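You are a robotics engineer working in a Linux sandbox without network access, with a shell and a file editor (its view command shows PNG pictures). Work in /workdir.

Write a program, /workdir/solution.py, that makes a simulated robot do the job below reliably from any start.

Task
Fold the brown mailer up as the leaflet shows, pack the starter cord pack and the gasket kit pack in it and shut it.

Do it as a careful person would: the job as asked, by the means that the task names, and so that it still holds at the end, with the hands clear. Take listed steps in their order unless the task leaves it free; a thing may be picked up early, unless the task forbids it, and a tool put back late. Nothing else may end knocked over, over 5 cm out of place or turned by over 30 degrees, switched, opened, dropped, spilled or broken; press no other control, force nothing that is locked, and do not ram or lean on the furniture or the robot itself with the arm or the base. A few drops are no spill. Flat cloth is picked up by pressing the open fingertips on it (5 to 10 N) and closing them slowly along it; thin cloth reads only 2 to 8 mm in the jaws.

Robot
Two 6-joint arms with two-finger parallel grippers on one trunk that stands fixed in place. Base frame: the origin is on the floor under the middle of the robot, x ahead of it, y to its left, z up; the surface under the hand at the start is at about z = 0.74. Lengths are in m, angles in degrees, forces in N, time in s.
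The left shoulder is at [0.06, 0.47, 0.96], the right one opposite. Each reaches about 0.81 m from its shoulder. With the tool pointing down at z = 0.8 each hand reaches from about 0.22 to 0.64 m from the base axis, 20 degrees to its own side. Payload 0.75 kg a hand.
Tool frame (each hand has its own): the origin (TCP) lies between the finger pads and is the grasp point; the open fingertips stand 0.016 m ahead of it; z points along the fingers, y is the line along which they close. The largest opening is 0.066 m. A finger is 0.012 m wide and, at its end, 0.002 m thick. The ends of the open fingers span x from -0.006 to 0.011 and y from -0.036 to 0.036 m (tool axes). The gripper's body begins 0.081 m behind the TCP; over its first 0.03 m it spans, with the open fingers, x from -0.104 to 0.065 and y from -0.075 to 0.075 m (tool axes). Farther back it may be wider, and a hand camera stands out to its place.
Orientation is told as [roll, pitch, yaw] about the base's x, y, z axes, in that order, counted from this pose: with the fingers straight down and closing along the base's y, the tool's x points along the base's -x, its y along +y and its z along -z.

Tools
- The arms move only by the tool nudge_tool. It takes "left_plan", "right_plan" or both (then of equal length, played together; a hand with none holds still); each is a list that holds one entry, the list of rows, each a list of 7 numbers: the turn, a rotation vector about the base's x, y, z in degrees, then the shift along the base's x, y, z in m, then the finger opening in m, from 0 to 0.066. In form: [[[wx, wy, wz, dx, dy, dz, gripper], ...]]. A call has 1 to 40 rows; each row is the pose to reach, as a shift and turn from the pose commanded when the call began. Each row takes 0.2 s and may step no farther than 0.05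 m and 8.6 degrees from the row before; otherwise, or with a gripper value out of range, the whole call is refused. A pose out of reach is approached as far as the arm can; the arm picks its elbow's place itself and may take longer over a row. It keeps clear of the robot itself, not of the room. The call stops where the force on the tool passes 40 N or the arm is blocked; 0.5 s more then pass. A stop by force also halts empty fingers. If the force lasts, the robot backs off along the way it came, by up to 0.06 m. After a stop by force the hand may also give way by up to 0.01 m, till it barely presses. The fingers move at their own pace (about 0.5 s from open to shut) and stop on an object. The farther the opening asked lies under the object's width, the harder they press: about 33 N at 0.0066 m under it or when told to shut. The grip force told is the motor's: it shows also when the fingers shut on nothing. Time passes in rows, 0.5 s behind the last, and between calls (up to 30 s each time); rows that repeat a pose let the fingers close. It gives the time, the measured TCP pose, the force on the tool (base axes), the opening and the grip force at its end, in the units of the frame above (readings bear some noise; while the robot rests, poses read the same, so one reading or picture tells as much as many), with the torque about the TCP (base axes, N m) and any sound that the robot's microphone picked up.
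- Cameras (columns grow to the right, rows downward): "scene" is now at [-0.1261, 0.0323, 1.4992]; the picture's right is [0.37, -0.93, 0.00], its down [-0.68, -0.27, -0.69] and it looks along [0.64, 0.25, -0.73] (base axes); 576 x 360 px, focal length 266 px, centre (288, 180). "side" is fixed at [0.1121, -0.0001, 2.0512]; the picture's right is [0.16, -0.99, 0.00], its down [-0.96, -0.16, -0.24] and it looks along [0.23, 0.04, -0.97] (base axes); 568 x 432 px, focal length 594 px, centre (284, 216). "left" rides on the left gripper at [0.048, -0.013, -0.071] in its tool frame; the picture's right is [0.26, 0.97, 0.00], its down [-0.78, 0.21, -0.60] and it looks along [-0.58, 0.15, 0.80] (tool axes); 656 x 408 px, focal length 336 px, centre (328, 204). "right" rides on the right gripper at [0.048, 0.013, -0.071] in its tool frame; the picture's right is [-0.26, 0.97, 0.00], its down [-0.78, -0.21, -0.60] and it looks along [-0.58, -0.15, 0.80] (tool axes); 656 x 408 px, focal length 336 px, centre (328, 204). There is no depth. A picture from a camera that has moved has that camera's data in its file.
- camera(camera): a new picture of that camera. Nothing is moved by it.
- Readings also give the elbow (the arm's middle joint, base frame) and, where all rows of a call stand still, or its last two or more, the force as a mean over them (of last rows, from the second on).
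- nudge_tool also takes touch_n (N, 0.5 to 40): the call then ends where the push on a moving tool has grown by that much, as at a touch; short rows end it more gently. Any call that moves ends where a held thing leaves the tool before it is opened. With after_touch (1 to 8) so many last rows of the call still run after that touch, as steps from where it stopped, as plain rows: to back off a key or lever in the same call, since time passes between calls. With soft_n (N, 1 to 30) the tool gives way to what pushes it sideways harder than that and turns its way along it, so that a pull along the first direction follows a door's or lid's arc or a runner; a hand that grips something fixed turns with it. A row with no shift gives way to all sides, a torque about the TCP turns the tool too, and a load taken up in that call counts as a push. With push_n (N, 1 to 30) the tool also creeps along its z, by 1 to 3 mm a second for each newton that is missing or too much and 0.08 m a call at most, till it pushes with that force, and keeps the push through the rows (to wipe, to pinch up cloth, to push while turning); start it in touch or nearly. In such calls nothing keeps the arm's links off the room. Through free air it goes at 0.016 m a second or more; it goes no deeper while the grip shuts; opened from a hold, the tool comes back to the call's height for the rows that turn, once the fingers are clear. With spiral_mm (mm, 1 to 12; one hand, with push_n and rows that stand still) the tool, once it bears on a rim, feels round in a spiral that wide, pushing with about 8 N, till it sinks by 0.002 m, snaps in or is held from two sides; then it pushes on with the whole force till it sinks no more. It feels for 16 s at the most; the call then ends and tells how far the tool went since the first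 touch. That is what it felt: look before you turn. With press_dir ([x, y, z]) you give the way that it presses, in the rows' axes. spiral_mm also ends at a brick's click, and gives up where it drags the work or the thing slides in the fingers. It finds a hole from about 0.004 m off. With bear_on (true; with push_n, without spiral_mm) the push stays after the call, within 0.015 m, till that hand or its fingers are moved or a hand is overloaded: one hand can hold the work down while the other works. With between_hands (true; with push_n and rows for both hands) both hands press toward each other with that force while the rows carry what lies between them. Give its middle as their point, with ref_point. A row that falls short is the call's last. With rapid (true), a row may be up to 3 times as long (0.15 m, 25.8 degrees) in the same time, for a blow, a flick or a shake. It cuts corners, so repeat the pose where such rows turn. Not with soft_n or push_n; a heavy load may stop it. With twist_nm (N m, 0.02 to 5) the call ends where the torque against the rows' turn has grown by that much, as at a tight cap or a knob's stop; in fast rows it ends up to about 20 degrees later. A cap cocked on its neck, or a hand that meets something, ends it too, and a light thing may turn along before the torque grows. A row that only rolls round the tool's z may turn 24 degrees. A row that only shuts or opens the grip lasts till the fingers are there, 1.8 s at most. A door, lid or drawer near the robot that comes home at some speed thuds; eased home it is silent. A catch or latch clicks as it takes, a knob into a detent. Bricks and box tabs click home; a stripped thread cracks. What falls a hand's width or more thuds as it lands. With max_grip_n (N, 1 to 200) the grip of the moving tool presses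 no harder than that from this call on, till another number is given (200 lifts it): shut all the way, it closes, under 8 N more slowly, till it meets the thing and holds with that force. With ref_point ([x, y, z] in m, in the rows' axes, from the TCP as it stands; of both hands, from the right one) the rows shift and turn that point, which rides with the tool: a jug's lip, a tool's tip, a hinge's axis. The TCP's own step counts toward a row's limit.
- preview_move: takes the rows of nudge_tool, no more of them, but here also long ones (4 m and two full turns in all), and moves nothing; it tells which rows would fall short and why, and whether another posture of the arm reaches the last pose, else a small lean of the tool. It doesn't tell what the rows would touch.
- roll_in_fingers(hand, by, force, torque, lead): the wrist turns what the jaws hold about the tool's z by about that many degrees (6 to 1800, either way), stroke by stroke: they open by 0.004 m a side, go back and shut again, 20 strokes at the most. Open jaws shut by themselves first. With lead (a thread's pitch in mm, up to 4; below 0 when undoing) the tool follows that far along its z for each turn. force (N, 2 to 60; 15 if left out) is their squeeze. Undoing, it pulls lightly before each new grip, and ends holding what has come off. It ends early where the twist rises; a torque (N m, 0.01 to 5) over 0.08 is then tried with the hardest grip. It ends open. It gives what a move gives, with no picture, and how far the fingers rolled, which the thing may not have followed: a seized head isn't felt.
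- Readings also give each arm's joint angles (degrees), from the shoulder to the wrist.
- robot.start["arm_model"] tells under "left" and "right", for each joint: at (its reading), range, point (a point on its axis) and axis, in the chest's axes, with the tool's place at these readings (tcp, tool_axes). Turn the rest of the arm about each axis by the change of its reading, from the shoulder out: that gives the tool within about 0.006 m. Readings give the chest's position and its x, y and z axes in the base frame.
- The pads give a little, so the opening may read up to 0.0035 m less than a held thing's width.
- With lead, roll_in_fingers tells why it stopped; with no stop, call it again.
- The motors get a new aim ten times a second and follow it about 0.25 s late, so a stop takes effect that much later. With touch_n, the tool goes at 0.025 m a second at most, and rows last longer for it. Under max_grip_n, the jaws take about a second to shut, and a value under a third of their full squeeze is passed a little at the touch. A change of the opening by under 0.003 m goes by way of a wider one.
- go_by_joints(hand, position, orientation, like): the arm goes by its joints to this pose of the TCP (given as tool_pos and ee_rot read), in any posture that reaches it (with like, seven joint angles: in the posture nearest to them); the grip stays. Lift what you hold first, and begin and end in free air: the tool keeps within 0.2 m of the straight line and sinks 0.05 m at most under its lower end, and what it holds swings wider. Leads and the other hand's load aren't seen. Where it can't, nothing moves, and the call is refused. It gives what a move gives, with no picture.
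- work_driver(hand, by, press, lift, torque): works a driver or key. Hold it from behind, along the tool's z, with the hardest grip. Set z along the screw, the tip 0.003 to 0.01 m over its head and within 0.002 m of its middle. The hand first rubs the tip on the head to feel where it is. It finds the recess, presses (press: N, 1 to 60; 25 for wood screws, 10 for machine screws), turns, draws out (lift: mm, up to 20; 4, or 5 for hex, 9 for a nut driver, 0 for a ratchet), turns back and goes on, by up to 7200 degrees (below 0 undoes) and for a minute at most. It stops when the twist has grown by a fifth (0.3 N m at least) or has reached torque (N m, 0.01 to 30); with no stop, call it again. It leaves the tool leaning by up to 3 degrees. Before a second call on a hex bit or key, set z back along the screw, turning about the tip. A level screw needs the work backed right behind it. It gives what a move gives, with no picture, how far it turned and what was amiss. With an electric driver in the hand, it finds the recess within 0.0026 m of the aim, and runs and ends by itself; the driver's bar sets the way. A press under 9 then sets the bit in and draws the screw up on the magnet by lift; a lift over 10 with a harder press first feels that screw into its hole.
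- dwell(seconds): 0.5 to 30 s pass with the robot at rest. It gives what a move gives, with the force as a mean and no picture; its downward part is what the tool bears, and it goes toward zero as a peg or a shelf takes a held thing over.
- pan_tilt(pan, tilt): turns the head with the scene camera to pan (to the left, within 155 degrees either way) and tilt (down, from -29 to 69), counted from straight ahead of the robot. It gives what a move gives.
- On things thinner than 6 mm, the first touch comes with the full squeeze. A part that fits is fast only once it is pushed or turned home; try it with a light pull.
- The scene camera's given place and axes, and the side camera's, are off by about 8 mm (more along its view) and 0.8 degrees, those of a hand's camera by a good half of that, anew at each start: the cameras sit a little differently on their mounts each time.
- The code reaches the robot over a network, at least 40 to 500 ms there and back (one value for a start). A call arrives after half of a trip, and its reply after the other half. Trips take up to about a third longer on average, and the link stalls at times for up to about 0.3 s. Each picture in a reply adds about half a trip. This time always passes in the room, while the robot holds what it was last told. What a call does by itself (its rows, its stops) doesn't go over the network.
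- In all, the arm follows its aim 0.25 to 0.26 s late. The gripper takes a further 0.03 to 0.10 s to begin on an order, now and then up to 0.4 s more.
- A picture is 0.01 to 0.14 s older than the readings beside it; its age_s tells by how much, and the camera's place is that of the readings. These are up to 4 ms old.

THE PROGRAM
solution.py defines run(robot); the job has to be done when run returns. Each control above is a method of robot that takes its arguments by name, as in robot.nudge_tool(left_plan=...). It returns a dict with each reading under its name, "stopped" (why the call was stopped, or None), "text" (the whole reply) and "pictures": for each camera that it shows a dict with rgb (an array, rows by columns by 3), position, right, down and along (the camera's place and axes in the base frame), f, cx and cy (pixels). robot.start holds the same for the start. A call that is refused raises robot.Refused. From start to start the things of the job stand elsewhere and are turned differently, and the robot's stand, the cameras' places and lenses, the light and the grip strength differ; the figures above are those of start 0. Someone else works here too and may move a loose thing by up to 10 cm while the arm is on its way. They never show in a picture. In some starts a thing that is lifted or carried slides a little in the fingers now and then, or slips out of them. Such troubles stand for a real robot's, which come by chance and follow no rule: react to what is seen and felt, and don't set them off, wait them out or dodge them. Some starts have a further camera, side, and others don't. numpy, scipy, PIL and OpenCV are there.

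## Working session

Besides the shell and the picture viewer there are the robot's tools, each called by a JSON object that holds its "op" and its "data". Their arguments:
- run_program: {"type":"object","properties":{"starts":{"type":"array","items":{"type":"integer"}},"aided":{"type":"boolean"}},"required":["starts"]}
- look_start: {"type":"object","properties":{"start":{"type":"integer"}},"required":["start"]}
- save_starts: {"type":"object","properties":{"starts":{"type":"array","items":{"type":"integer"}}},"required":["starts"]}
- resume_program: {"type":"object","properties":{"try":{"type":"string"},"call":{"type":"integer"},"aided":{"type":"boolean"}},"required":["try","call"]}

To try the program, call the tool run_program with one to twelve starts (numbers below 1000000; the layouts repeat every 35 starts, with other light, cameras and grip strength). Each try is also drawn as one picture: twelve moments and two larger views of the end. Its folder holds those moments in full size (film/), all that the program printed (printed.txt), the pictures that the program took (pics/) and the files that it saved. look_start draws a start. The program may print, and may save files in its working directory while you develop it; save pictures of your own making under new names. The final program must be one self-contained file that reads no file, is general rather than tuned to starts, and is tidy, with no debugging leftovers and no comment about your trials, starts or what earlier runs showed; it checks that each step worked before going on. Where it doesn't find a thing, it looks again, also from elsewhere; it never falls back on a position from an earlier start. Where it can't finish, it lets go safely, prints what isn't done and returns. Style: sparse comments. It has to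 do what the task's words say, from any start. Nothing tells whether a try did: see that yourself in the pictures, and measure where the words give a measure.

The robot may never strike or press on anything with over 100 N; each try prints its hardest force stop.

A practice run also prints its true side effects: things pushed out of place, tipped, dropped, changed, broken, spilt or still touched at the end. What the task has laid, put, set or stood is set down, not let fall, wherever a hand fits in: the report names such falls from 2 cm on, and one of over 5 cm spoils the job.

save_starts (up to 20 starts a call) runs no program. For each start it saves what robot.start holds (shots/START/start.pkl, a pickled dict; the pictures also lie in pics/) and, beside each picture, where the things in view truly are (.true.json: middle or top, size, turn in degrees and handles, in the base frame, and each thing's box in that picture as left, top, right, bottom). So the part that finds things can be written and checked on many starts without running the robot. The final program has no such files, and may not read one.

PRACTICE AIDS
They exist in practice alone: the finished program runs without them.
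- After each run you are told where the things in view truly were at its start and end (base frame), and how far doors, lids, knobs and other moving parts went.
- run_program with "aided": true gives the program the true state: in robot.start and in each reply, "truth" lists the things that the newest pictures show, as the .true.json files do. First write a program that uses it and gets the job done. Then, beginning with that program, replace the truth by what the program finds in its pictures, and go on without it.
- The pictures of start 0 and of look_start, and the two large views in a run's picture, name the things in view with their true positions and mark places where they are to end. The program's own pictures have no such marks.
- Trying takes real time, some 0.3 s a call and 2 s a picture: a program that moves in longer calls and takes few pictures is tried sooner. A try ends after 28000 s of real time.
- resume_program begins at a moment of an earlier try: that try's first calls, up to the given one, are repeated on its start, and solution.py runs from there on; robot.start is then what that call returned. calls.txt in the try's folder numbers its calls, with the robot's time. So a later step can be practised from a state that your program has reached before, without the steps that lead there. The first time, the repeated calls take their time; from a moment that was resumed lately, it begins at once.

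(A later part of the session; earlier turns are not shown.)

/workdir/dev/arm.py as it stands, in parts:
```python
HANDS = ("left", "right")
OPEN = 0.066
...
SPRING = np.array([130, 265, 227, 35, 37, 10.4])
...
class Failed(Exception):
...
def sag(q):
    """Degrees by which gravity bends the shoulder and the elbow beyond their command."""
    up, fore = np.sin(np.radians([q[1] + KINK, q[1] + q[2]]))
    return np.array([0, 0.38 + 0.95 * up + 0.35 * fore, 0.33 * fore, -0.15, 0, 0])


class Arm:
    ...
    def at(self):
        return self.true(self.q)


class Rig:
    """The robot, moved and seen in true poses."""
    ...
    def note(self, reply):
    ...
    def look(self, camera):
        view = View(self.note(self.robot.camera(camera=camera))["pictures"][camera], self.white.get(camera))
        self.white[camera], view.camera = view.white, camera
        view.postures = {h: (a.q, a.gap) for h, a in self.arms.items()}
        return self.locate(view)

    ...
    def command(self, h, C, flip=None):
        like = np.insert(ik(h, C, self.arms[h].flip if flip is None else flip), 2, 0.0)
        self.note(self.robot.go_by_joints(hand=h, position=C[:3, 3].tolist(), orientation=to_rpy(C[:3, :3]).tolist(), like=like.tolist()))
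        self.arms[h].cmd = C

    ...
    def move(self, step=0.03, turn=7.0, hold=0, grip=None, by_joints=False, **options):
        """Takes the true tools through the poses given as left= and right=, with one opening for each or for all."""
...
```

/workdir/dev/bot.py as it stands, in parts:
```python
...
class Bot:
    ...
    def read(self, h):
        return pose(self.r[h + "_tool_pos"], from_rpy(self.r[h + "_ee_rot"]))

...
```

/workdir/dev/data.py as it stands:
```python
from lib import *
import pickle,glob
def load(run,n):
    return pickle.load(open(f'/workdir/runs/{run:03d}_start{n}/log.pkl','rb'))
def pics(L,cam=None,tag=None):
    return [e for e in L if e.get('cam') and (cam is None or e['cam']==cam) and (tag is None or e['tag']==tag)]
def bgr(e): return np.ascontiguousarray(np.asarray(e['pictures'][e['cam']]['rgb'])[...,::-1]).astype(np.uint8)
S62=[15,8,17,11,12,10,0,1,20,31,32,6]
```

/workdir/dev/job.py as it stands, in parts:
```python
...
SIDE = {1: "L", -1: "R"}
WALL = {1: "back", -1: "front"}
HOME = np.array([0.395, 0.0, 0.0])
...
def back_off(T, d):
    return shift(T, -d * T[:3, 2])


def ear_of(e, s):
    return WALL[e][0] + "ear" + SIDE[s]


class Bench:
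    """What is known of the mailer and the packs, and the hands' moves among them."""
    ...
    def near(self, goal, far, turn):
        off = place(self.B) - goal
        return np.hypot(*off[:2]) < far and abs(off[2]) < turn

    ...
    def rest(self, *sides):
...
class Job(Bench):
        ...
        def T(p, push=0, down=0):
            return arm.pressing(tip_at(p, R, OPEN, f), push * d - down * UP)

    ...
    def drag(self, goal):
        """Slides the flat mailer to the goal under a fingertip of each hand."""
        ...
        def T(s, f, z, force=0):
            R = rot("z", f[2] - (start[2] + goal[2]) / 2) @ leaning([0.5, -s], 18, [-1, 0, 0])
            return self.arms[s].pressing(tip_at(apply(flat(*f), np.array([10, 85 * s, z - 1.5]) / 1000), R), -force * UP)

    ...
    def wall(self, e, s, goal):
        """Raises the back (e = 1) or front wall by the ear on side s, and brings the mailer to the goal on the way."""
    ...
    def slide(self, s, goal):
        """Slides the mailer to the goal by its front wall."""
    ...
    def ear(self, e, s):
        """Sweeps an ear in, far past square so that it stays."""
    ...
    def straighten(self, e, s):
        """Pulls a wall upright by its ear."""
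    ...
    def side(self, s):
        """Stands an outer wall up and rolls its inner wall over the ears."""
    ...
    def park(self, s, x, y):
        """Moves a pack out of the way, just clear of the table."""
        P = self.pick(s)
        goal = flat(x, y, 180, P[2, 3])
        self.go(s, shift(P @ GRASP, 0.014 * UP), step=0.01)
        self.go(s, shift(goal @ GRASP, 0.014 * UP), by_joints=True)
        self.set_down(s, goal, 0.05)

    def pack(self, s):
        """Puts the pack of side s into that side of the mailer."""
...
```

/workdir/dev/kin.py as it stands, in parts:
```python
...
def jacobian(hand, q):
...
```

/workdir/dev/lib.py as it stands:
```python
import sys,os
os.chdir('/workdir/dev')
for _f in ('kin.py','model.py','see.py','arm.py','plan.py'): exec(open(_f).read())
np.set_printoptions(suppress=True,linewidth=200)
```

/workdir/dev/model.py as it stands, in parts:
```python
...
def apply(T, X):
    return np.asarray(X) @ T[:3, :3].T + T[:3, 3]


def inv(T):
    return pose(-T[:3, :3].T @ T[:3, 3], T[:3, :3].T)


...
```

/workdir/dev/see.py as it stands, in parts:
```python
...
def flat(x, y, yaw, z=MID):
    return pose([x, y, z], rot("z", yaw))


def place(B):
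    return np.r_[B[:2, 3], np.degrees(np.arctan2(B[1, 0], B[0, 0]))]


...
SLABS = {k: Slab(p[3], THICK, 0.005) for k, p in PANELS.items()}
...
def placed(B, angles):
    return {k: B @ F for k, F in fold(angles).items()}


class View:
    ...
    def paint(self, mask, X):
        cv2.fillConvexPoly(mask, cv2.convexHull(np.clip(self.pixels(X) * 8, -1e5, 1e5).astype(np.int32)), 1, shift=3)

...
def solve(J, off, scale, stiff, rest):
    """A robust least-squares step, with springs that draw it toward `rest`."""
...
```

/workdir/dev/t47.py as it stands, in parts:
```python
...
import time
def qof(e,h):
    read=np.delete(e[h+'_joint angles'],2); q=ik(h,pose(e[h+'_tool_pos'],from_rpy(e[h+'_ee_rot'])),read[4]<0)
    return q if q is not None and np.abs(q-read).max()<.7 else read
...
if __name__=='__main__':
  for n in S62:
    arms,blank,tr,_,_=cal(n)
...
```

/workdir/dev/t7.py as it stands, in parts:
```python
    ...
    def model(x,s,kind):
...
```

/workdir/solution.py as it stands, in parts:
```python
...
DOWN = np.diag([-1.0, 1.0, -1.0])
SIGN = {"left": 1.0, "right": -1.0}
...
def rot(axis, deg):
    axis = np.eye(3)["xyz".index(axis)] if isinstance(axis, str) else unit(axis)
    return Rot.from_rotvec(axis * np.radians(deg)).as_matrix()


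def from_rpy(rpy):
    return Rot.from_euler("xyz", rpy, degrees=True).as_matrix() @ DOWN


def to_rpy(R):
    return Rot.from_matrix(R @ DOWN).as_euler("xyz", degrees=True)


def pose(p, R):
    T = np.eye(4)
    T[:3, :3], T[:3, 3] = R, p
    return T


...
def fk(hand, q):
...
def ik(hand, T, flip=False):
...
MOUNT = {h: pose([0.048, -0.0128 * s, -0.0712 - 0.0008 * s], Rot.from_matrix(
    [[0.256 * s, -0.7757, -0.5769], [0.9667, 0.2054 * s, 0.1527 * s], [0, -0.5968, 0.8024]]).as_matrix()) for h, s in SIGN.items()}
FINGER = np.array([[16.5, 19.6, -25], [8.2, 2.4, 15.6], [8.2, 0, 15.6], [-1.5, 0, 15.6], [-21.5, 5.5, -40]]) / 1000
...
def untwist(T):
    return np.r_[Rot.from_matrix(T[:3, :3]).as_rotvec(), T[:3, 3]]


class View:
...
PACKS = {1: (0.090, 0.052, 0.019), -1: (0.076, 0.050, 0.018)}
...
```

View /tmp/m.png

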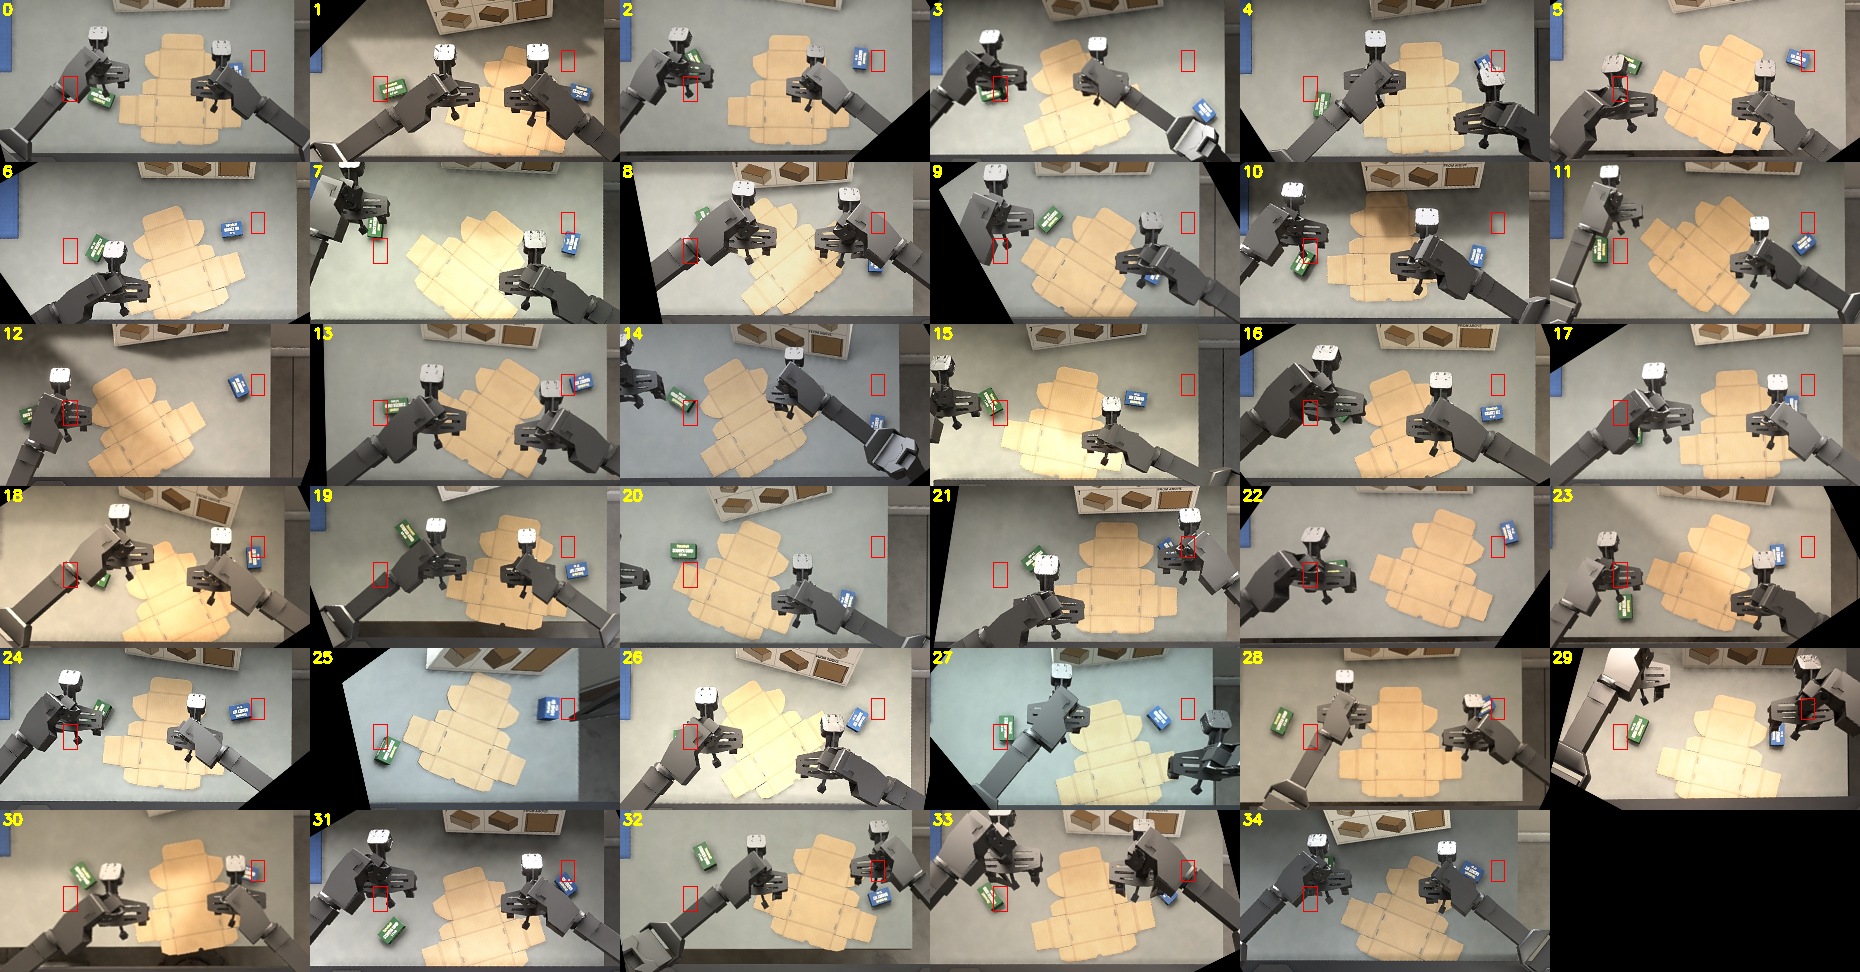

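```bash
cd /workdir/dev; cat > main.py <<'E'


class Packer(Job):
    def until(self, done, action, tries=3):
        for _ in range(tries):
            if done():
                return
            try:
                action()
            except Failed as trouble:
                print("Trying again:", trouble)
                self.withdraw()
            self.observe("after")
        if not done():
            raise Failed("it didn't work in several tries")

    def withdraw(self):
        for s, arm in self.arms.items():
            if s not in self.holding and arm.at[2, 3] < 1.0:
                self.rig.move(**{arm.name: arm.aim}, grip={arm.name: min(OPEN, arm.gap + 0.025)}, hold=2, max_grip_n=200)
                self.rig.move(**{arm.name: back_off(arm.aim, 0.05)})
        self.rest(1, -1)

    def clear_table(self):
        self.observe("start")
        reach = max(apply(F, SLABS[k].corners)[:, 1].max() for k, F in placed(self.B, {}).items())
        x, y, _ = place(self.packs[1])
        self.until(lambda: self.packs[1][1, 3] > 0.37, lambda: self.park(1, np.clip(x, 0.33, 0.48), max(0.4, reach + 0.075)))
        y = min(-0.295, self.packs[-1][1, 3])
        self.until(lambda: self.packs[-1][1, 3] < (-0.285 if self.packs[-1][0, 3] > 0.51 else -0.36), lambda: self.park(-1, 0.525, y))

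    def turn_blank(self):
        self.m = m = 1 if place(self.B)[2] > 0 else -1
        goal = np.array([0.335, 0.02 * m, 35 * m])
        self.until(lambda: self.near(goal, 0.015, 6), lambda: self.drag(goal))

    def raise_front(self):
        m = self.m
        self.until(lambda: self.angles["front"] > 75, lambda: self.wall(-1, -m, np.array([0.34, 0.02 * m, 35 * m])))

    def raise_back(self):
        m = self.m
        self.until(lambda: self.angles["back"] > 75, lambda: self.wall(1, m, np.array([0.4, -0.01 * m, 9 * m])))

    def centre(self):
        self.until(lambda: self.near(HOME, 0.012, 4), lambda: self.slide(-self.m, HOME))

    def ears(self):
        for s in (-1, 1):
            for e in (1, -1):
                self.until(lambda: self.angles[ear_of(e, s)] > 78, lambda: self.ear(e, s))

    def square(self):
        for e in (-1, 1):
            self.until(lambda: self.angles[WALL[e]] > 83.5, lambda: self.straighten(e, 1))

    def roll(self, s):
        self.until(lambda: self.angles["inner" + SIDE[s]] > 85, lambda: self.side(s), 1)

    def put_in(self, s):
        self.rest(1, -1)
        self.observe("before pack")
        self.until(lambda: np.abs(apply(inv(self.B), self.packs[s][:3, 3])).max() < 0.06, lambda: self.pack(s))

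    def crease(self):
        self.until(lambda: self.angles["tuck"] > 45, self.crease_tuck)

    def close(self):
        self.until(lambda: self.angles["lid"] > 85, self.shut, 1)

    def steps(self):
        return [("find the mailer", self.survey), ("clear the table", self.clear_table), ("turn the mailer", self.turn_blank),
                ("raise the front wall", self.raise_front), ("raise the back wall", self.raise_back), ("centre the mailer", self.centre),
                ("fold the ears in", self.ears), ("square the walls", self.square),
                ("roll the left side", lambda: self.roll(1)), ("roll the right side", lambda: self.roll(-1)),
                ("pack the starter cord", lambda: self.put_in(1)), ("pack the gasket kit", lambda: self.put_in(-1)),
                ("crease the tuck flap", self.crease), ("shut the lid", self.close)]
E
cat > dev.py <<'E'

import builtins, pickle, glob, traceback
_out = open('out.txt', 'w')
def print(*a, **k):
    builtins.print(*a, **k, file=_out, flush=True)
np.set_printoptions(suppress=True,linewidth=200)
SHORT = {'front wall':'front','back wall':'back','lid':'lid','tuck flap':'tuck'}
for _s,_S in (('left','L'),('right','R')):
    SHORT.update({_s+' front ear':'fear'+_S,_s+' back ear':'bear'+_S,_s+' outer wall':'outer'+_S,_s+' wall top':'top'+_S,_s+' inner wall':'inner'+_S,_s+' lid wing':'wing'+_S})
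class Proxy:
    def __init__(p,robot):
        p.robot,p.start,p.Refused,p.log,p.job=robot,robot.start,robot.Refused,[],None
        p.T=dict(A={},B=None,packs={},C=np.eye(4),step=0,tilt=0,fresh={}); p.tag=None; p.take(robot.start)
    def take(p,r):
        for t in r.get('truth') or []:
            n=t['name']
            if 'now' in t: k=SHORT.get(n[13:],n); p.T['A'][k]=t['now']; p.T['fresh'][k]=len(p.log)
            if n=='brown mailer': p.T['B']=flat(*t['centre'][:2],t['yaw']+90); p.T['tilt']=t['tilt']
            for s,m in ((1,'starter cord pack'),(-1,'gasket kit pack')):
                if n==m: p.T['packs'][s]=flat(*t['centre'][:2],t['yaw'],t['centre'][2]); p.T['fresh'][s]=t['tilt']
    def snap(p):
        j=p.job
        if j and p.log: p.log[-1]['state']=pickle.dumps(({k:v for k,v in j.__dict__.items() if k not in('rig','arms','views')},{h:a.__dict__ for h,a in j.rig.arms.items()},{k:v for k,v in j.rig.__dict__.items() if k not in('robot','arms','r')},p.T))
    def __getattr__(p,name):
        def call(**kw):
            p.snap(); r=getattr(p.robot,name)(**kw)
            p.log.append(dict(r,cam=kw.get('camera'),tag=p.tag)); p.take(r)
            if r['stopped'] or 'out of reach' in r['text']: print(f'#{len(p.log)} STOP',(r['stopped'] or 'out of reach')[:110])
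            return r
        return call
    def save(p):
        p.snap(); pickle.dump(p.log,open('log.pkl','wb'))
        pickle.dump([{k:v for k,v in e.items() if k!='pictures'} for e in p.log],open('lite.pkl','wb'))
def fest(a):
    J=jacobian(a.name,a.q)[:3]; return np.linalg.solve(J@np.diag(1/SPRING)@J.T,a.aim[:3,3]-a.at[:3,3])
_f=lambda v,n=0:'('+','.join(f'%.{n}f'%x for x in v)+')'
def _st(j,s,tag='',f=0):
    p=j.rig.robot; T=p.T; a=j.arms[s]; r=j.rig.r
    tip=apply(inv(j.B),j.tip(s,f))*1000+[0,0,1.5]; last=p.__dict__.setdefault('last',{})
    ch=' '.join(f'{k}={v:.0f}' for k,v in sorted(T['A'].items()) if abs(v-last.get(k,0))>1.5); last.update({k:v for k,v in T['A'].items() if abs(v-last.get(k,0))>1.5})
    box='' if T['B'] is None else 'box'+_f(place(inv(j.B)@T['C']@T['B'])*[1e3,1e3,1])+(f" t{T['tilt']}" if T['tilt'] else '')
    print(f'#{len(p.log)}',tag,a.name[0],'tip',_f(tip),'push',_f(j.B[:3,:3].T@fest(a)),'F%.0f'%np.linalg.norm(r[a.name+'_ft_force']),'g%.0f'%(a.gap*1000),box,ch,'click'*r['text'].partition('heard:')[2].count('click'))
Bench.st=_st
def _truth_observe(j,tag='',**kw):
    p=j.rig.robot; T=p.T; p.tag=tag
    for c in ('scene',)+HANDS: j.rig.look(c)
    p.snap(); p.log[-1]['before']=p.log[-1]['state']; p.tag=None
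    j.B=T['C']@T['B']; j.angles.update(T['A'])
    for s in T['packs']:
        if s in j.packs or tag=='start': j.packs[s]=T['C']@T['packs'][s]
    last=p.__dict__.setdefault('last',{})
    ch=' '.join(f'{k}={v:.0f}' for k,v in sorted(T['A'].items()) if abs(v-last.get(k,0))>1.5); last.update(T['A'])
    print(f'#{len(p.log)} OBS',tag,_f(place(j.B)*[1e3,1e3,1]),ch)
def devrun(robot,first=None,last=99,extra=None):
    p=Proxy(robot); j=p.job=Packer(Rig(p))
    if robot.start['time']>0:
        n,k=open('/workdir/dev/resume.txt').read().split()[:2]
        p.log=pickle.load(open(f'/workdir/runs/{n}/lite.pkl','rb'))[:int(k)]
        J,A,R,p.T=pickle.loads(p.log[-1]['state']); j.__dict__.update(J); j.rig.__dict__.update(R); p.take(robot.start)
        for h in HANDS: j.rig.arms[h].__dict__.update(A[h],q=j.rig.arms[h].q)
        print('resumed',n,k,robot.start['time'],p.log[-1]['time'])
        for h,a in j.rig.arms.items(): j.rig.command(h,a.cmd)
    try:
        if extra: extra(j)
        for i,(name,step) in enumerate(j.steps()):
            if (p.T['step'] if first is None else first)<=i<=last:
                p.T['step']=i; print(f'== #{len(p.log)} {i} {name} t={j.rig.r["time"]:.0f}'); step()
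                if i==0 and p.T['B'] is not None: p.T['C']=j.B@inv(p.T['B'])
        else: print('DONE',j.rig.r['time'])
    except Exception:
        print('FAILED',traceback.format_exc()[-300:])
    finally: p.save()
E
cat > e32.py <<'E'
Bench.observe=_truth_observe
def run(robot): devrun(robot)
E
cat > b.sh <<'E'
#!/bin/bash
cd /workdir/dev; ./build.sh kin.py model.py see.py arm.py plan.py job.py main.py dev.py "$@"
E
chmod +x b.sh; ./b.sh e32.py
```

```text
(no output)
```

{"op": "run_program", "data": {"starts": [8,15,1,10], "aided": true}}

```text
start 8: the program ran to its end; ended at 13 s after 6 calls; force stops 0; side effects: none; picture: runs/063_start8/film.png
truly, at the start (base frame, m): brown mailer middle [0.357, 0.003, 0.741], turned -51.0 degrees; starter cord pack middle [0.529, 0.333, 0.749], turned -154.0 degrees; brown mailer inside top [0.36, 0.006, 0.743], turned -51.0 degrees; gasket kit pack middle [0.384, -0.287, 0.749], turned -1.0 degrees; brown mailer right front ear middle [0.361, -0.141, 0.741], turned to -0.0 degrees (shut 90.0, open 0.0); brown mailer front wall middle [0.288, -0.051, 0.741], turned to 0.0 degrees (shut 90.0, open 0.0); brown mailer left back ear middle [0.353, 0.147, 0.741], turned to 0.0 degrees (shut 90.0, open 0.0); brown mailer right outer wall middle [0.435, -0.094, 0.741], turned to -0.0 degrees (shut 90.0, open 0.0); brown mailer left outer wall middle [0.279, 0.101, 0.741], turned to -0.0 degrees (shut 90.0, open 0.0); brown mailer left wall top middle [0.257, 0.128, 0.741], turned to 0.0 degrees (shut 90.0, open 0.0); brown mailer right wall top middle [0.457, -0.121, 0.741], turned to 0.0 degrees (shut 90.0, open 0.0); brown mailer left inner wall middle [0.235, 0.155, 0.741], turned to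 0.0 degrees (shut 90.0, open 0.0); brown mailer back wall middle [0.426, 0.058, 0.741], turned to -0.0 degrees (shut 90.0, open 0.0); brown mailer left lid wing middle [0.427, 0.195, 0.741], turned to 0.0 degrees (shut 90.0, open 0.0); brown mailer right inner wall middle [0.478, -0.148, 0.741], turned to 0.0 degrees (shut 90.0, open 0.0); brown mailer left front ear middle [0.217, 0.039, 0.741], turned to -0.0 degrees (shut 90.0, open 0.0)
truly, at the end (base frame, m): brown mailer middle [0.357, 0.003, 0.741], turned -51.0 degrees; starter cord pack middle [0.529, 0.333, 0.749], turned -154.0 degrees; brown mailer inside top [0.36, 0.006, 0.743], turned -51.0 degrees; gasket kit pack middle [0.384, -0.287, 0.749], turned -1.0 degrees; brown mailer left lid wing middle [0.427, 0.195, 0.741], turned to 0.0 degrees (shut 90.0, open 0.0); brown mailer left back ear middle [0.353, 0.147, 0.741], turned to 0.0 degrees (shut 90.0, open 0.0); brown mailer right front ear middle [0.361, -0.141, 0.741], turned to -0.0 degrees (shut 90.0, open 0.0); brown mailer left inner wall middle [0.235, 0.155, 0.741], turned to 0.0 degrees (shut 90.0, open 0.0); brown mailer left wall top middle [0.257, 0.128, 0.741], turned to 0.0 degrees (shut 90.0, open 0.0); brown mailer right inner wall middle [0.478, -0.148, 0.741], turned to 0.0 degrees (shut 90.0, open 0.0); brown mailer right wall top middle [0.457, -0.121, 0.741], turned to 0.0 degrees (shut 90.0, open 0.0); brown mailer left outer wall middle [0.279, 0.101, 0.741], turned to -0.0 degrees (shut 90.0, open 0.0); brown mailer right outer wall middle [0.435, -0.094, 0.741], turned to -0.0 degrees (shut 90.0, open 0.0); brown mailer lid middle [0.493, 0.112, 0.741], turned to -0.0 degrees (shut 90.0, open 0.0); brown mailer tuck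 flap middle [0.558, 0.164, 0.741], turned to -0.0 degrees (shut 90.0, open 0.0); brown mailer back wall middle [0.426, 0.058, 0.741], turned to -0.0 degrees (shut 90.0, open 0.0)
truly, parts that move: brown mailer right front ear turns from 90 (shut) to 0 (open) degrees: -0 at the start, -0 to -0 on the way, -0 at the end; brown mailer front wall turns from 90 (shut) to 0 (open) degrees: 0 at the start, 0 to 0 on the way, 0 at the end; brown mailer left back ear turns from 90 (shut) to 0 (open) degrees: 0 at the start, 0 to 0 on the way, 0 at the end; brown mailer right outer wall turns from 90 (shut) to 0 (open) degrees: -0 at the start, -0 to -0 on the way, -0 at the end; brown mailer left outer wall turns from 90 (shut) to 0 (open) degrees: -0 at the start, -0 to -0 on the way, -0 at the end; brown mailer left wall top turns from 90 (shut) to 0 (open) degrees: 0 at the start, 0 to 0 on the way, 0 at the end; brown mailer right wall top turns from 90 (shut) to 0 (open) degrees: 0 at the start, 0 to 0 on the way, 0 at the end; brown mailer left inner wall turns from 90 (shut) to 0 (open) degrees: 0 at the start, 0 to 0 on the way, 0 at the end

start 15: the program ran to its end; ended at 12 s after 6 calls; force stops 0; side effects: none; picture: runs/063_start15/film.png
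truly, at the start (base frame, m): brown mailer middle [0.295, 0.172, 0.741], turned -102.0 degrees; starter cord pack middle [0.457, 0.436, 0.749], turned -151.0 degrees; brown mailer inside top [0.299, 0.171, 0.743], turned -102.0 degrees; gasket kit pack middle [0.466, -0.096, 0.749], turned 81.0 degrees; brown mailer right outer wall middle [0.269, 0.049, 0.741], turned to -0.0 degrees (shut 90.0, open 0.0); brown mailer right wall top middle [0.262, 0.015, 0.741], turned to 0.0 degrees (shut 90.0, open 0.0); brown mailer right inner wall middle [0.254, -0.018, 0.741], turned to 0.0 degrees (shut 90.0, open 0.0); brown mailer right back ear middle [0.356, 0.041, 0.741], turned to 0.0 degrees (shut 90.0, open 0.0); brown mailer right front ear middle [0.186, 0.077, 0.741], turned to -0.0 degrees (shut 90.0, open 0.0); brown mailer right lid wing middle [0.444, 0.032, 0.741], turned to 0.0 degrees (shut 90.0, open 0.0); brown mailer back wall middle [0.381, 0.153, 0.741], turned to -0.0 degrees (shut 90.0, open 0.0); brown mailer left inner wall middle [0.335, 0.362, 0.741], turned to 0.0 degrees (shut 90.0, open 0.0); brown mailer front wall middle [0.209, 0.19, 0.741], turned to 0.0 degrees (shut 90.0, open 0.0); brown mailer left wall top middle [0.328, 0.328, 0.741], turned to 0.0 degrees (shut 90.0, open 0.0); brown mailer lid middle [0.466, 0.135, 0.741], turned to -0.0 degrees (shut 90.0, open 0.0); brown mailer left outer wall middle [0.321, 0.294, 0.741], turned to -0.0 degrees (shut 90.0, open 0.0)
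truly, at the end (base frame, m): brown mailer middle [0.295, 0.172, 0.741], turned -102.0 degrees; starter cord pack middle [0.457, 0.436, 0.749], turned -151.0 degrees; brown mailer inside top [0.299, 0.171, 0.743], turned -102.0 degrees; gasket kit pack middle [0.466, -0.096, 0.749], turned 81.0 degrees; brown mailer left outer wall middle [0.321, 0.294, 0.741], turned to -0.0 degrees (shut 90.0, open 0.0); brown mailer left wall top middle [0.328, 0.328, 0.741], turned to 0.0 degrees (shut 90.0, open 0.0); brown mailer left back ear middle [0.404, 0.266, 0.741], turned to 0.0 degrees (shut 90.0, open 0.0); brown mailer left inner wall middle [0.335, 0.362, 0.741], turned to 0.0 degrees (shut 90.0, open 0.0); brown mailer left front ear middle [0.234, 0.302, 0.741], turned to -0.0 degrees (shut 90.0, open 0.0); brown mailer back wall middle [0.381, 0.153, 0.741], turned to -0.0 degrees (shut 90.0, open 0.0); brown mailer left lid wing middle [0.488, 0.238, 0.741], turned to 0.0 degrees (shut 90.0, open 0.0); brown mailer front wall middle [0.209, 0.19, 0.741], turned to 0.0 degrees (shut 90.0, open 0.0); brown mailer lid middle [0.466, 0.135, 0.741], turned to -0.0 degrees (shut 90.0, open 0.0); brown mailer right back ear middle [0.356, 0.041, 0.741], turned to 0.0 degrees (shut 90.0, open 0.0); brown mailer right outer wall middle [0.269, 0.049, 0.741], turned to -0.0 degrees (shut 90.0, open 0.0); brown mailer tuck flap middle [0.546, 0.118, 0.741], turned to -0.0 degrees (shut 90.0, open 0.0)
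truly, parts that move: brown mailer right outer wall turns from 90 (shut) to 0 (open) degrees: -0 at the start, -0 to -0 on the way, -0 at the end; brown mailer right wall top turns from 90 (shut) to 0 (open) degrees: 0 at the start, 0 to 0 on the way, 0 at the end; brown mailer right inner wall turns from 90 (shut) to 0 (open) degrees: 0 at the start, 0 to 0 on the way, 0 at the end; brown mailer right back ear turns from 90 (shut) to 0 (open) degrees: 0 at the start, 0 to 0 on the way, 0 at the end; brown mailer right front ear turns from 90 (shut) to 0 (open) degrees: -0 at the start, -0 to -0 on the way, -0 at the end; brown mailer right lid wing turns from 90 (shut) to 0 (open) degrees: 0 at the start, 0 to 0 on the way, 0 at the end; brown mailer back wall turns from 90 (shut) to 0 (open) degrees: -0 at the start, -0 to -0 on the way, -0 at the end; brown mailer left inner wall turns from 90 (shut) to 0 (open) degrees: 0 at the start, 0 to 0 on the way, 0 at the end

start 1: the program ran to its end; ended at 11 s after 6 calls; force stops 0; side effects: none; picture: runs/063_start1/film.png
truly, at the start (base frame, m): brown mailer middle [0.288, -0.07, 0.741], turned -105.0 degrees; starter cord pack middle [0.418, 0.347, 0.749], turned -73.0 degrees; brown mailer inside top [0.292, -0.071, 0.743], turned -105.0 degrees; gasket kit pack middle [0.406, -0.336, 0.749], turned -106.0 degrees; brown mailer left wall top middle [0.329, 0.084, 0.741], turned to 0.0 degrees (shut 90.0, open 0.0); brown mailer left outer wall middle [0.32, 0.051, 0.741], turned to -0.0 degrees (shut 90.0, open 0.0); brown mailer left inner wall middle [0.338, 0.117, 0.741], turned to 0.0 degrees (shut 90.0, open 0.0); brown mailer left back ear middle [0.401, 0.019, 0.741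], turned to 0.0 degrees (shut 90.0, open 0.0); brown mailer left front ear middle [0.234, 0.063, 0.741], turned to -0.0 degrees (shut 90.0, open 0.0); brown mailer left lid wing middle [0.484, -0.013, 0.741], turned to 0.0 degrees (shut 90.0, open 0.0); brown mailer back wall middle [0.373, -0.093, 0.741], turned to -0.0 degrees (shut 90.0, open 0.0); brown mailer front wall middle [0.203, -0.048, 0.741], turned to 0.0 degrees (shut 90.0, open 0.0); brown mailer right back ear middle [0.342, -0.204, 0.741], turned to 0.0 degrees (shut 90.0, open 0.0); brown mailer right outer wall middle [0.256, -0.191, 0.741], turned to -0.0 degrees (shut 90.0, open 0.0); brown mailer right wall top middle [0.247, -0.225, 0.741], turned to 0.0 degrees (shut 90.0, open 0.0); brown mailer lid middle [0.457, -0.115, 0.741], turned to -0.0 degrees (shut 90.0, open 0.0)
truly, at the end (base frame, m): brown mailer middle [0.288, -0.07, 0.741], turned -105.0 degrees; starter cord pack middle [0.418, 0.347, 0.749], turned -73.0 degrees; brown mailer inside top [0.292, -0.071, 0.743], turned -105.0 degrees; gasket kit pack middle [0.406, -0.336, 0.749], turned -106.0 degrees; brown mailer right back ear middle [0.342, -0.204, 0.741], turned to 0.0 degrees (shut 90.0, open 0.0); brown mailer right lid wing middle [0.43, -0.217, 0.741], turned to 0.0 degrees (shut 90.0, open 0.0); brown mailer right inner wall middle [0.238, -0.258, 0.741], turned to 0.0 degrees (shut 90.0, open 0.0); brown mailer right wall top middle [0.247, -0.225, 0.741], turned to 0.0 degrees (shut 90.0, open 0.0); brown mailer right outer wall middle [0.256, -0.191, 0.741], turned to -0.0 degrees (shut 90.0, open 0.0); brown mailer left inner wall middle [0.338, 0.117, 0.741], turned to 0.0 degrees (shut 90.0, open 0.0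); brown mailer back wall middle [0.373, -0.093, 0.741], turned to -0.0 degrees (shut 90.0, open 0.0); brown mailer lid middle [0.457, -0.115, 0.741], turned to -0.0 degrees (shut 90.0, open 0.0); brown mailer left wall top middle [0.329, 0.084, 0.741], turned to 0.0 degrees (shut 90.0, open 0.0); brown mailer right front ear middle [0.175, -0.159, 0.741], turned to -0.0 degrees (shut 90.0, open 0.0); brown mailer left outer wall middle [0.32, 0.051, 0.741], turned to -0.0 degrees (shut 90.0, open 0.0); brown mailer tuck flap middle [0.537, -0.136, 0.741], turned to -0.0 degrees (shut 90.0, open 0.0)
truly, parts that move: brown mailer left wall top turns from 90 (shut) to 0 (open) degrees: 0 at the start, 0 to 0 on the way, 0 at the end; brown mailer left outer wall turns from 90 (shut) to 0 (open) degrees: -0 at the start, -0 to -0 on the way, -0 at the end; brown mailer left inner wall turns from 90 (shut) to 0 (open) degrees: 0 at the start, 0 to 0 on the way, 0 at the end; brown mailer left back ear turns from 90 (shut) to 0 (open) degrees: 0 at the start, 0 to 0 on the way, 0 at the end; brown mailer left front ear turns from 90 (shut) to 0 (open) degrees: -0 at the start, -0 to -0 on the way, -0 at the end; brown mailer left lid wing turns from 90 (shut) to 0 (open) degrees: 0 at the start, 0 to 0 on the way, 0 at the end; brown mailer back wall turns from 90 (shut) to 0 (open) degrees: -0 at the start, -0 to -0 on the way, -0 at the end; brown mailer front wall turns from 90 (shut) to 0 (open) degrees: 0 at the start, 0 to 0 on the way, 0 at the end

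start 10: the program ran to its end; ended at 11 s after 6 calls; force stops 0; side effects: none; picture: runs/063_start10/film.png
truly, at the start (base frame, m): brown mailer middle [0.358, 0.099, 0.741], turned -89.0 degrees; starter cord pack middle [0.381, 0.411, 0.749], turned 150.0 degrees; brown mailer inside top [0.362, 0.099, 0.743], turned -89.0 degrees; gasket kit pack middle [0.405, -0.231, 0.749], turned -14.0 degrees; brown mailer left inner wall middle [0.353, 0.293, 0.741], turned to 0.0 degrees (shut 90.0, open 0.0); brown mailer left wall top middle [0.354, 0.258, 0.741], turned to 0.0 degrees (shut 90.0, open 0.0); brown mailer left outer wall middle [0.355, 0.224, 0.741], turned to -0.0 degrees (shut 90.0, open 0.0); brown mailer left back ear middle [0.442, 0.216, 0.741], turned to 0.0 degrees (shut 90.0, open 0.0); brown mailer left front ear middle [0.269, 0.211, 0.741], turned to -0.0 degrees (shut 90.0, open 0.0); brown mailer left lid wing middle [0.53, 0.208, 0.741], turned to 0.0 degrees (shut 90.0, open 0.0); brown mailer back wall middle [0.446, 0.101, 0.741], turned to -0.0 degrees (shut 90.0, open 0.0); brown mailer front wall middle [0.27, 0.096, 0.741], turned to 0.0 degrees (shut 90.0, open 0.0); brown mailer lid middle [0.532, 0.103, 0.741], turned to -0.0 degrees (shut 90.0, open 0.0); brown mailer right front ear middle [0.274, -0.018, 0.741], turned to -0.0 degrees (shut 90.0, open 0.0); brown mailer right outer wall middle [0.361, -0.026, 0.741], turned to -0.0 degrees (shut 90.0, open 0.0); brown mailer right wall top middle [0.362, -0.061, 0.741], turned to 0.0 degrees (shut 90.0, open 0.0)
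truly, at the end (base frame, m): brown mailer middle [0.358, 0.099, 0.741], turned -89.0 degrees; starter cord pack middle [0.381, 0.411, 0.749], turned 150.0 degrees; brown mailer inside top [0.362, 0.099, 0.743], turned -89.0 degrees; gasket kit pack middle [0.405, -0.231, 0.749], turned -14.0 degrees; brown mailer left inner wall middle [0.353, 0.293, 0.741], turned to 0.0 degrees (shut 90.0, open 0.0); brown mailer left wall top middle [0.354, 0.258, 0.741], turned to 0.0 degrees (shut 90.0, open 0.0); brown mailer left outer wall middle [0.355, 0.224, 0.741], turned to -0.0 degrees (shut 90.0, open 0.0); brown mailer left front ear middle [0.269, 0.211, 0.741], turned to -0.0 degrees (shut 90.0, open 0.0); brown mailer left back ear middle [0.442, 0.216, 0.741], turned to 0.0 degrees (shut 90.0, open 0.0); brown mailer left lid wing middle [0.53, 0.208, 0.741], turned to 0.0 degrees (shut 90.0, open 0.0); brown mailer front wall middle [0.27, 0.096, 0.741], turned to 0.0 degrees (shut 90.0, open 0.0); brown mailer back wall middle [0.446, 0.101, 0.741], turned to -0.0 degrees (shut 90.0, open 0.0); brown mailer right inner wall middle [0.363, -0.096, 0.741], turned to 0.0 degrees (shut 90.0, open 0.0); brown mailer right wall top middle [0.362, -0.061, 0.741], turned to 0.0 degrees (shut 90.0, open 0.0); brown mailer lid middle [0.532, 0.103, 0.741], turned to -0.0 degrees (shut 90.0, open 0.0); brown mailer right outer wall middle [0.361, -0.026, 0.741], turned to -0.0 degrees (shut 90.0, open 0.0)
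truly, parts that move: brown mailer left inner wall turns from 90 (shut) to 0 (open) degrees: 0 at the start, 0 to 0 on the way, 0 at the end; brown mailer left wall top turns from 90 (shut) to 0 (open) degrees: 0 at the start, 0 to 0 on the way, 0 at the end; brown mailer left outer wall turns from 90 (shut) to 0 (open) degrees: -0 at the start, -0 to -0 on the way, -0 at the end; brown mailer left back ear turns from 90 (shut) to 0 (open) degrees: 0 at the start, 0 to 0 on the way, 0 at the end; brown mailer left front ear turns from 90 (shut) to 0 (open) degrees: -0 at the start, -0 to -0 on the way, -0 at the end; brown mailer left lid wing turns from 90 (shut) to 0 (open) degrees: 0 at the start, 0 to 0 on the way, 0 at the end; brown mailer back wall turns from 90 (shut) to 0 (open) degrees: -0 at the start, -0 to -0 on the way, -0 at the end; brown mailer front wall turns from 90 (shut) to 0 (open) degrees: 0 at the start, 0 to 0 on the way, 0 at the end
```

```bash
for d in /workdir/runs/063_*; do echo $d; grep -c . $d/out.txt; grep -E "STOP|Trying|FAILED|DONE" $d/out.txt; grep == $d/out.txt | tail -1; tail -3 $d/out.txt; done
```

```text
/workdir/runs/063_start1
7
FAILED t.camera(camera=camera))["pictures"][camera], self.white.get(camera))
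== #0 0 find the mailer t=0
                     ~~~~~^^^^^^^^^^^^^^^^^^^^^
KeyError: 'left_joint angles'

/workdir/runs/063_start10
7
FAILED t.camera(camera=camera))["pictures"][camera], self.white.get(camera))
== #0 0 find the mailer t=0
                     ~~~~~^^^^^^^^^^^^^^^^^^^^^
KeyError: 'left_joint angles'

/workdir/runs/063_start15
7
FAILED t.camera(camera=camera))["pictures"][camera], self.white.get(camera))
== #0 0 find the mailer t=0
                     ~~~~~^^^^^^^^^^^^^^^^^^^^^
KeyError: 'left_joint angles'

/workdir/runs/063_start8
7
FAILED t.camera(camera=camera))["pictures"][camera], self.white.get(camera))
== #0 0 find the mailer t=0
                     ~~~~~^^^^^^^^^^^^^^^^^^^^^
KeyError: 'left_joint angles'
```

```bash
cd /workdir/dev; python3 - <<'E'
s=open('arm.py').read()
s=s.replace('View(self.note(self.robot.camera(camera=camera))["pictures"][camera], self.white.get(camera))','View(self.robot.camera(camera=camera)["pictures"][camera], self.white.get(camera))')
open('arm.py','w').write(s)
s=open('dev.py').read()
s=s.replace("p.log.append(dict(r,cam=kw.get('camera'),tag=p.tag))","p.log.append(dict({**(p.job.rig.r if name=='camera' else {}),**r},cam=kw.get('camera'),tag=p.tag))")
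s=s.replace("if r['stopped'] or 'out of reach' in r['text']:","if r.get('stopped') or 'out of reach' in r['text']:")
open('dev.py','w').write(s)
E
cat > t53.py <<'E'
from data import *
for n in (0,8):
  L=load(62,n)
  for h in HANDS:
    D=[inv(pose(e[h+'_tool_pos'],from_rpy(e[h+'_ee_rot'])))@View(e['pictures'][h],np.ones(3)).pose for e in pics(L,h)]
    U=np.array([untwist(inv(D[0])@d) for d in D]); print(n,h,np.degrees(np.abs(U[:,:3]).max(1)).round(2),(np.abs(U[:,3:]).max(1)*1e3).round(1),(untwist(inv(MOUNT[h])@D[0])*1e3).round(1))
print(pics(L,'left')[0]['pictures']['left'].keys(), pics(L,'left')[0]['pictures']['left']['right'],[e['pictures']['left'].get('age_s') for e in pics(L,'left')])
E
python3 t53.py
cat > mock.py <<'E'
import sys,os,time
os.makedirs('/tmp/mock',exist_ok=True); os.chdir('/tmp/mock')
exec(open('/workdir/solution.py').read())
class Mock:
    class Refused(Exception): pass
    def __init__(s,x,y,yaw):
        s.C={h:pose([.35,.18*SIGN[h],1.03],DOWN) for h in HANDS}; s.flip=dict.fromkeys(HANDS,False); s.g=dict.fromkeys(HANDS,.066); s.t=0; s.B=flat(x,y,yaw); s.job=None
        s.packs={1:flat(.45,.31,30,.7495),-1:flat(.45,-.26,70,.749)}; s.A={}; s.n=0; s.start=s.read()
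    def q(s,h):
        q=ik(h,s.C[h],s.flip[h]); return q+sag(q)
    def read(s,text=''):
        r=dict(stopped=None,text=text,time=s.t); s.n+=1
        for h in HANDS:
            q=s.q(h); T=fk(h,q)[0]
            r.update({h+'_tool_pos':T[:3,3],h+'_ee_rot':to_rpy(T[:3,:3]),h+'_joint angles':np.insert(q,2,0),h+'_finger_gap':s.g[h],h+'_ft_force':np.zeros(3),h+'_grasp_force':0})
        return r
    def sync(s):
        j=s.job
        if j.B is not None and j.rig.robot.__dict__.get('T',{}).get('step',1)>0: s.B=j.B; s.A=dict(j.angles)
        s.packs.update(j.packs)
    def nudge_tool(s,left_plan=None,right_plan=None,**o):
        assert not(left_plan and right_plan) or len(left_plan[0])==len(right_plan[0])
        for h,p in zip(HANDS,(left_plan,right_plan)):
            if p:
                R=np.array([[0]*7]+p[0]); assert 1<len(R)<=41 and np.linalg.norm(np.diff(R[:,3:6],axis=0),axis=1).max()<=.05 and 0<=R[:,6].min() and R[:,6].max()<=.066
                r=Rot.from_rotvec(R[:,:3],degrees=True); assert np.degrees((r[1:]*r[:-1].inv()).magnitude()).max()<=8.6
                s.C[h]=pose(s.C[h][:3,3]+R[-1,3:6],r[-1].as_matrix()@s.C[h][:3,:3]); n=len(R)
                low=s.C[h][2,3]<.93; s.g[h]=max(R[-1,6],.002*low)
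                for k,P in list(s.packs.items()):
                    if np.linalg.norm(P[:3,3]-s.C[h][:3,3])<.035 and R[-1,6]==0 and k==SIGN[h]: s.held=(h,k)
                if getattr(s,'held',(0,))[0]==h:
                    k=s.held[1]; s.packs[k]=fk(h,s.q(h))[0]@inv(GRASP); s.g[h]=max(s.g[h],PACKS[k][1]-.002)
                    if R[-1,6]>.05: del s.held
        s.t+=.5+.2*n; return s.read('heard: click, click' if o.get('max_grip_n')==8 else '')
    def go_by_joints(s,hand,position,orientation,like): s.C[hand]=pose(position,from_rpy(orientation)); s.flip[hand]=like[5]<0; s.t+=2; return s.read()
    def dwell(s,seconds): s.t+=seconds; return s.read()
    def pan_tilt(s,pan,tilt): return s.read()
    def camera(s,camera):
        s.sync(); s.n+=1
        if camera=='scene': P=pose([-.13,0,1.49],rot('y',34)@np.array([[0,0,1],[-1,0,0],[0,-1,0.]])); H,W,f=360,576,266
        else: P=fk(camera,s.q(camera))[0]@MOUNT[camera]; H,W,f=408,656,336
        pic=dict(rgb=np.full((H,W,3),150,np.uint8),position=P[:3,3],right=P[:3,0],down=P[:3,1],along=P[:3,2],f=f,cx=W/2,cy=H/2)
        v=View(pic,np.ones(3,np.float32)); polys=[(apply(F,SLABS[k].corners),np.array((225,185,135))*(.75+.25*abs(F[2,2]))) for k,F in placed(s.B,s.A).items()]
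        polys+=[(apply(F,SLABS[k].corners),(40,120,50) if k>0 else (50,80,170)) for k,F in s.packs.items()]
        if camera!='scene': polys+=[(apply(P@inv(MOUNT[camera]),(np.vstack([FINGER,FINGER[[0,4]]+[0,0,-.02]])+[0,s.g[camera]/2,0])*[1,k,1]),(40,40,40)) for k in (1,-1)]
        for X,c in polys:
            m=np.zeros((H,W),np.uint8); v.paint(m,X); pic['rgb'][m>0]=c
        tr=[dict(name='brown mailer',centre=s.B[:3,3],yaw=place(s.B)[2]-90,tilt=0)]+[dict(name=m,centre=s.packs[k][:3,3],yaw=place(s.packs[k])[2],tilt=0) for k,m in ((1,'starter cord pack'),(-1,'gasket kit pack'))]
        tr+=[dict(name='brown mailer '+n,now=s.A.get(k,0)) for n,k in globals().get('SHORT',{}).items()]
        return dict(text='',pictures={camera:pic},truth=tr)
m=Mock(.33,.04,float(sys.argv[1]) if sys.argv[1:] else 10)
_i=Bench.__init__
def _j(self,rig): _i(self,rig); m.job=self
Bench.__init__=_j
t0=time.time(); run(m); sys.stdout.write(f'mock {m.n} calls {m.t:.0f} s sim, {time.time()-t0:.0f} s real\n')
E
./b.sh e32.py; OMP_NUM_THREADS=1 python3 mock.py; grep -E "==|Trying|STOP" /tmp/mock/out.txt; tail -5 /tmp/mock/out.txt
```

```text
0 left [0.   0.15 0.14 0.13 0.22 0.15 0.12 0.22 0.24 0.32] [0.  0.3 0.7 0.5 0.7 0.5 0.1 0.5 0.6 0.9] [-0.1  0.9 -0.5 -0.2 -0.3 -0.4]
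0 right [0.   0.21 0.16 0.05 0.04 0.21 0.12 0.05 0.15 0.21] [0.  0.7 0.2 0.4 0.4 0.3 0.7 1.2 1.1 1.4] [ 0.5 -0.6  0.2  0.1 -0.1  0. ]
8 left [0.   0.08 0.2  0.09 0.14 0.32 0.26 0.09 0.27 0.07] [0.  1.  0.8 1.  0.3 1.4 1.  1.8 0.6 1.3] [ 0.4 -0.5  0.1  0.6  0.1  0.4]
8 right [0.   0.25 0.15 0.23 0.14 0.23 0.16 0.17 0.14 0.14] [0.  0.8 0.4 0.8 0.4 1.1 0.6 0.7 1.  0.4] [-0.7 -0.   1.  -0.2  0.1  0.2]
dict_keys(['position', 'right', 'down', 'along', 'f', 'cx', 'cy', 'age_s', 'rgb']) [ 0.9816  0.174  -0.0797] [0.02, 0.027, 0.026, 0.045, 0.033, 0.022, 0.031, 0.019, 0.045, 0.022]
mock 384 calls 699 s sim, 34 s real
== #0 0 find the mailer t=0
== #50 1 clear the table t=90
== #85 2 turn the mailer t=131
== #98 3 raise the front wall t=157
== #128 4 raise the back wall t=227
== #158 5 centre the mailer t=296
== #169 6 fold the ears in t=308
== #223 7 square the walls t=435
== #223 8 roll the left side t=435
== #245 9 roll the right side t=488
== #275 10 pack the starter cord t=541
== #302 11 pack the gasket kit t=575
== #324 12 crease the tuck flap t=599
== #337 13 shut the lid t=630
#374 astride(72,) l tip (-42,20,83) push (-2,4,7) F0 g66 box(-0,0,-0)  
#375 astride(98,) l tip (-51,23,45) push (-1,4,10) F0 g66 box(-0,0,-0)  
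#377 astride(75,) l tip (-41,17,98) push (1,-4,-10) F0 g66 box(-0,0,-0)  
#383 OBS after (383,-2,2) lid=90 tuck=88 wingL=89 wingR=89
DONE 698.6
```

```bash
cd /workdir/dev; sed -e "s/^def qof(e,h):/def qof(e,h):\n    return ik(h,View(e['pictures'][h],np.ones(3)).pose@inv(MOUNT[h]),e[h+'_joint angles'][5]<0)\ndef qof0(e,h):/" -e 's/for n in S62:/for n in S62[:7]:/' t47.py > t54.py; OMP_NUM_THREADS=1 python3 t54.py | grep -v miss | cut -c1-75
```

```text
15 [0.96, 1.0] 17 [ 1. -2. -0.] res 1.7 3.7 xy [0.53 0.35 0.08] [[0, 0, 0, 
8 [1.0, 0.98] 16 [-2.  3.  0.] res 2.0 3.9 xy [0.38 0.26 0.08] [[0, 1, 0, -
17 [0.99, 0.98] 18 [ 2. -1.  0.] res 2.0 3.9 xy [0.41 0.61 0.12] [[-1, 0, 0
11 [0.96, 1.0] 18 [-5.  1. -0.] res 2.0 3.6 xy [0.42 0.36 0.08] [[0, 0, 0, 
12 [1.0, 0.99] 17 [-2. -1.  0.] res 2.1 4.0 xy [0.5  0.4  0.06] [[0, 0, 0, 
10 [1.0, 0.97] 18 [0. 2. 1.] res 2.1 4.1 xy [0.46 0.36 0.09] [[1, 0, 0, -3,
0 [1.0, 0.97] 18 [1. 2. 1.] res 1.9 3.9 xy [0.41 0.39 0.08] [[-1, 0, 0, 1, 
```

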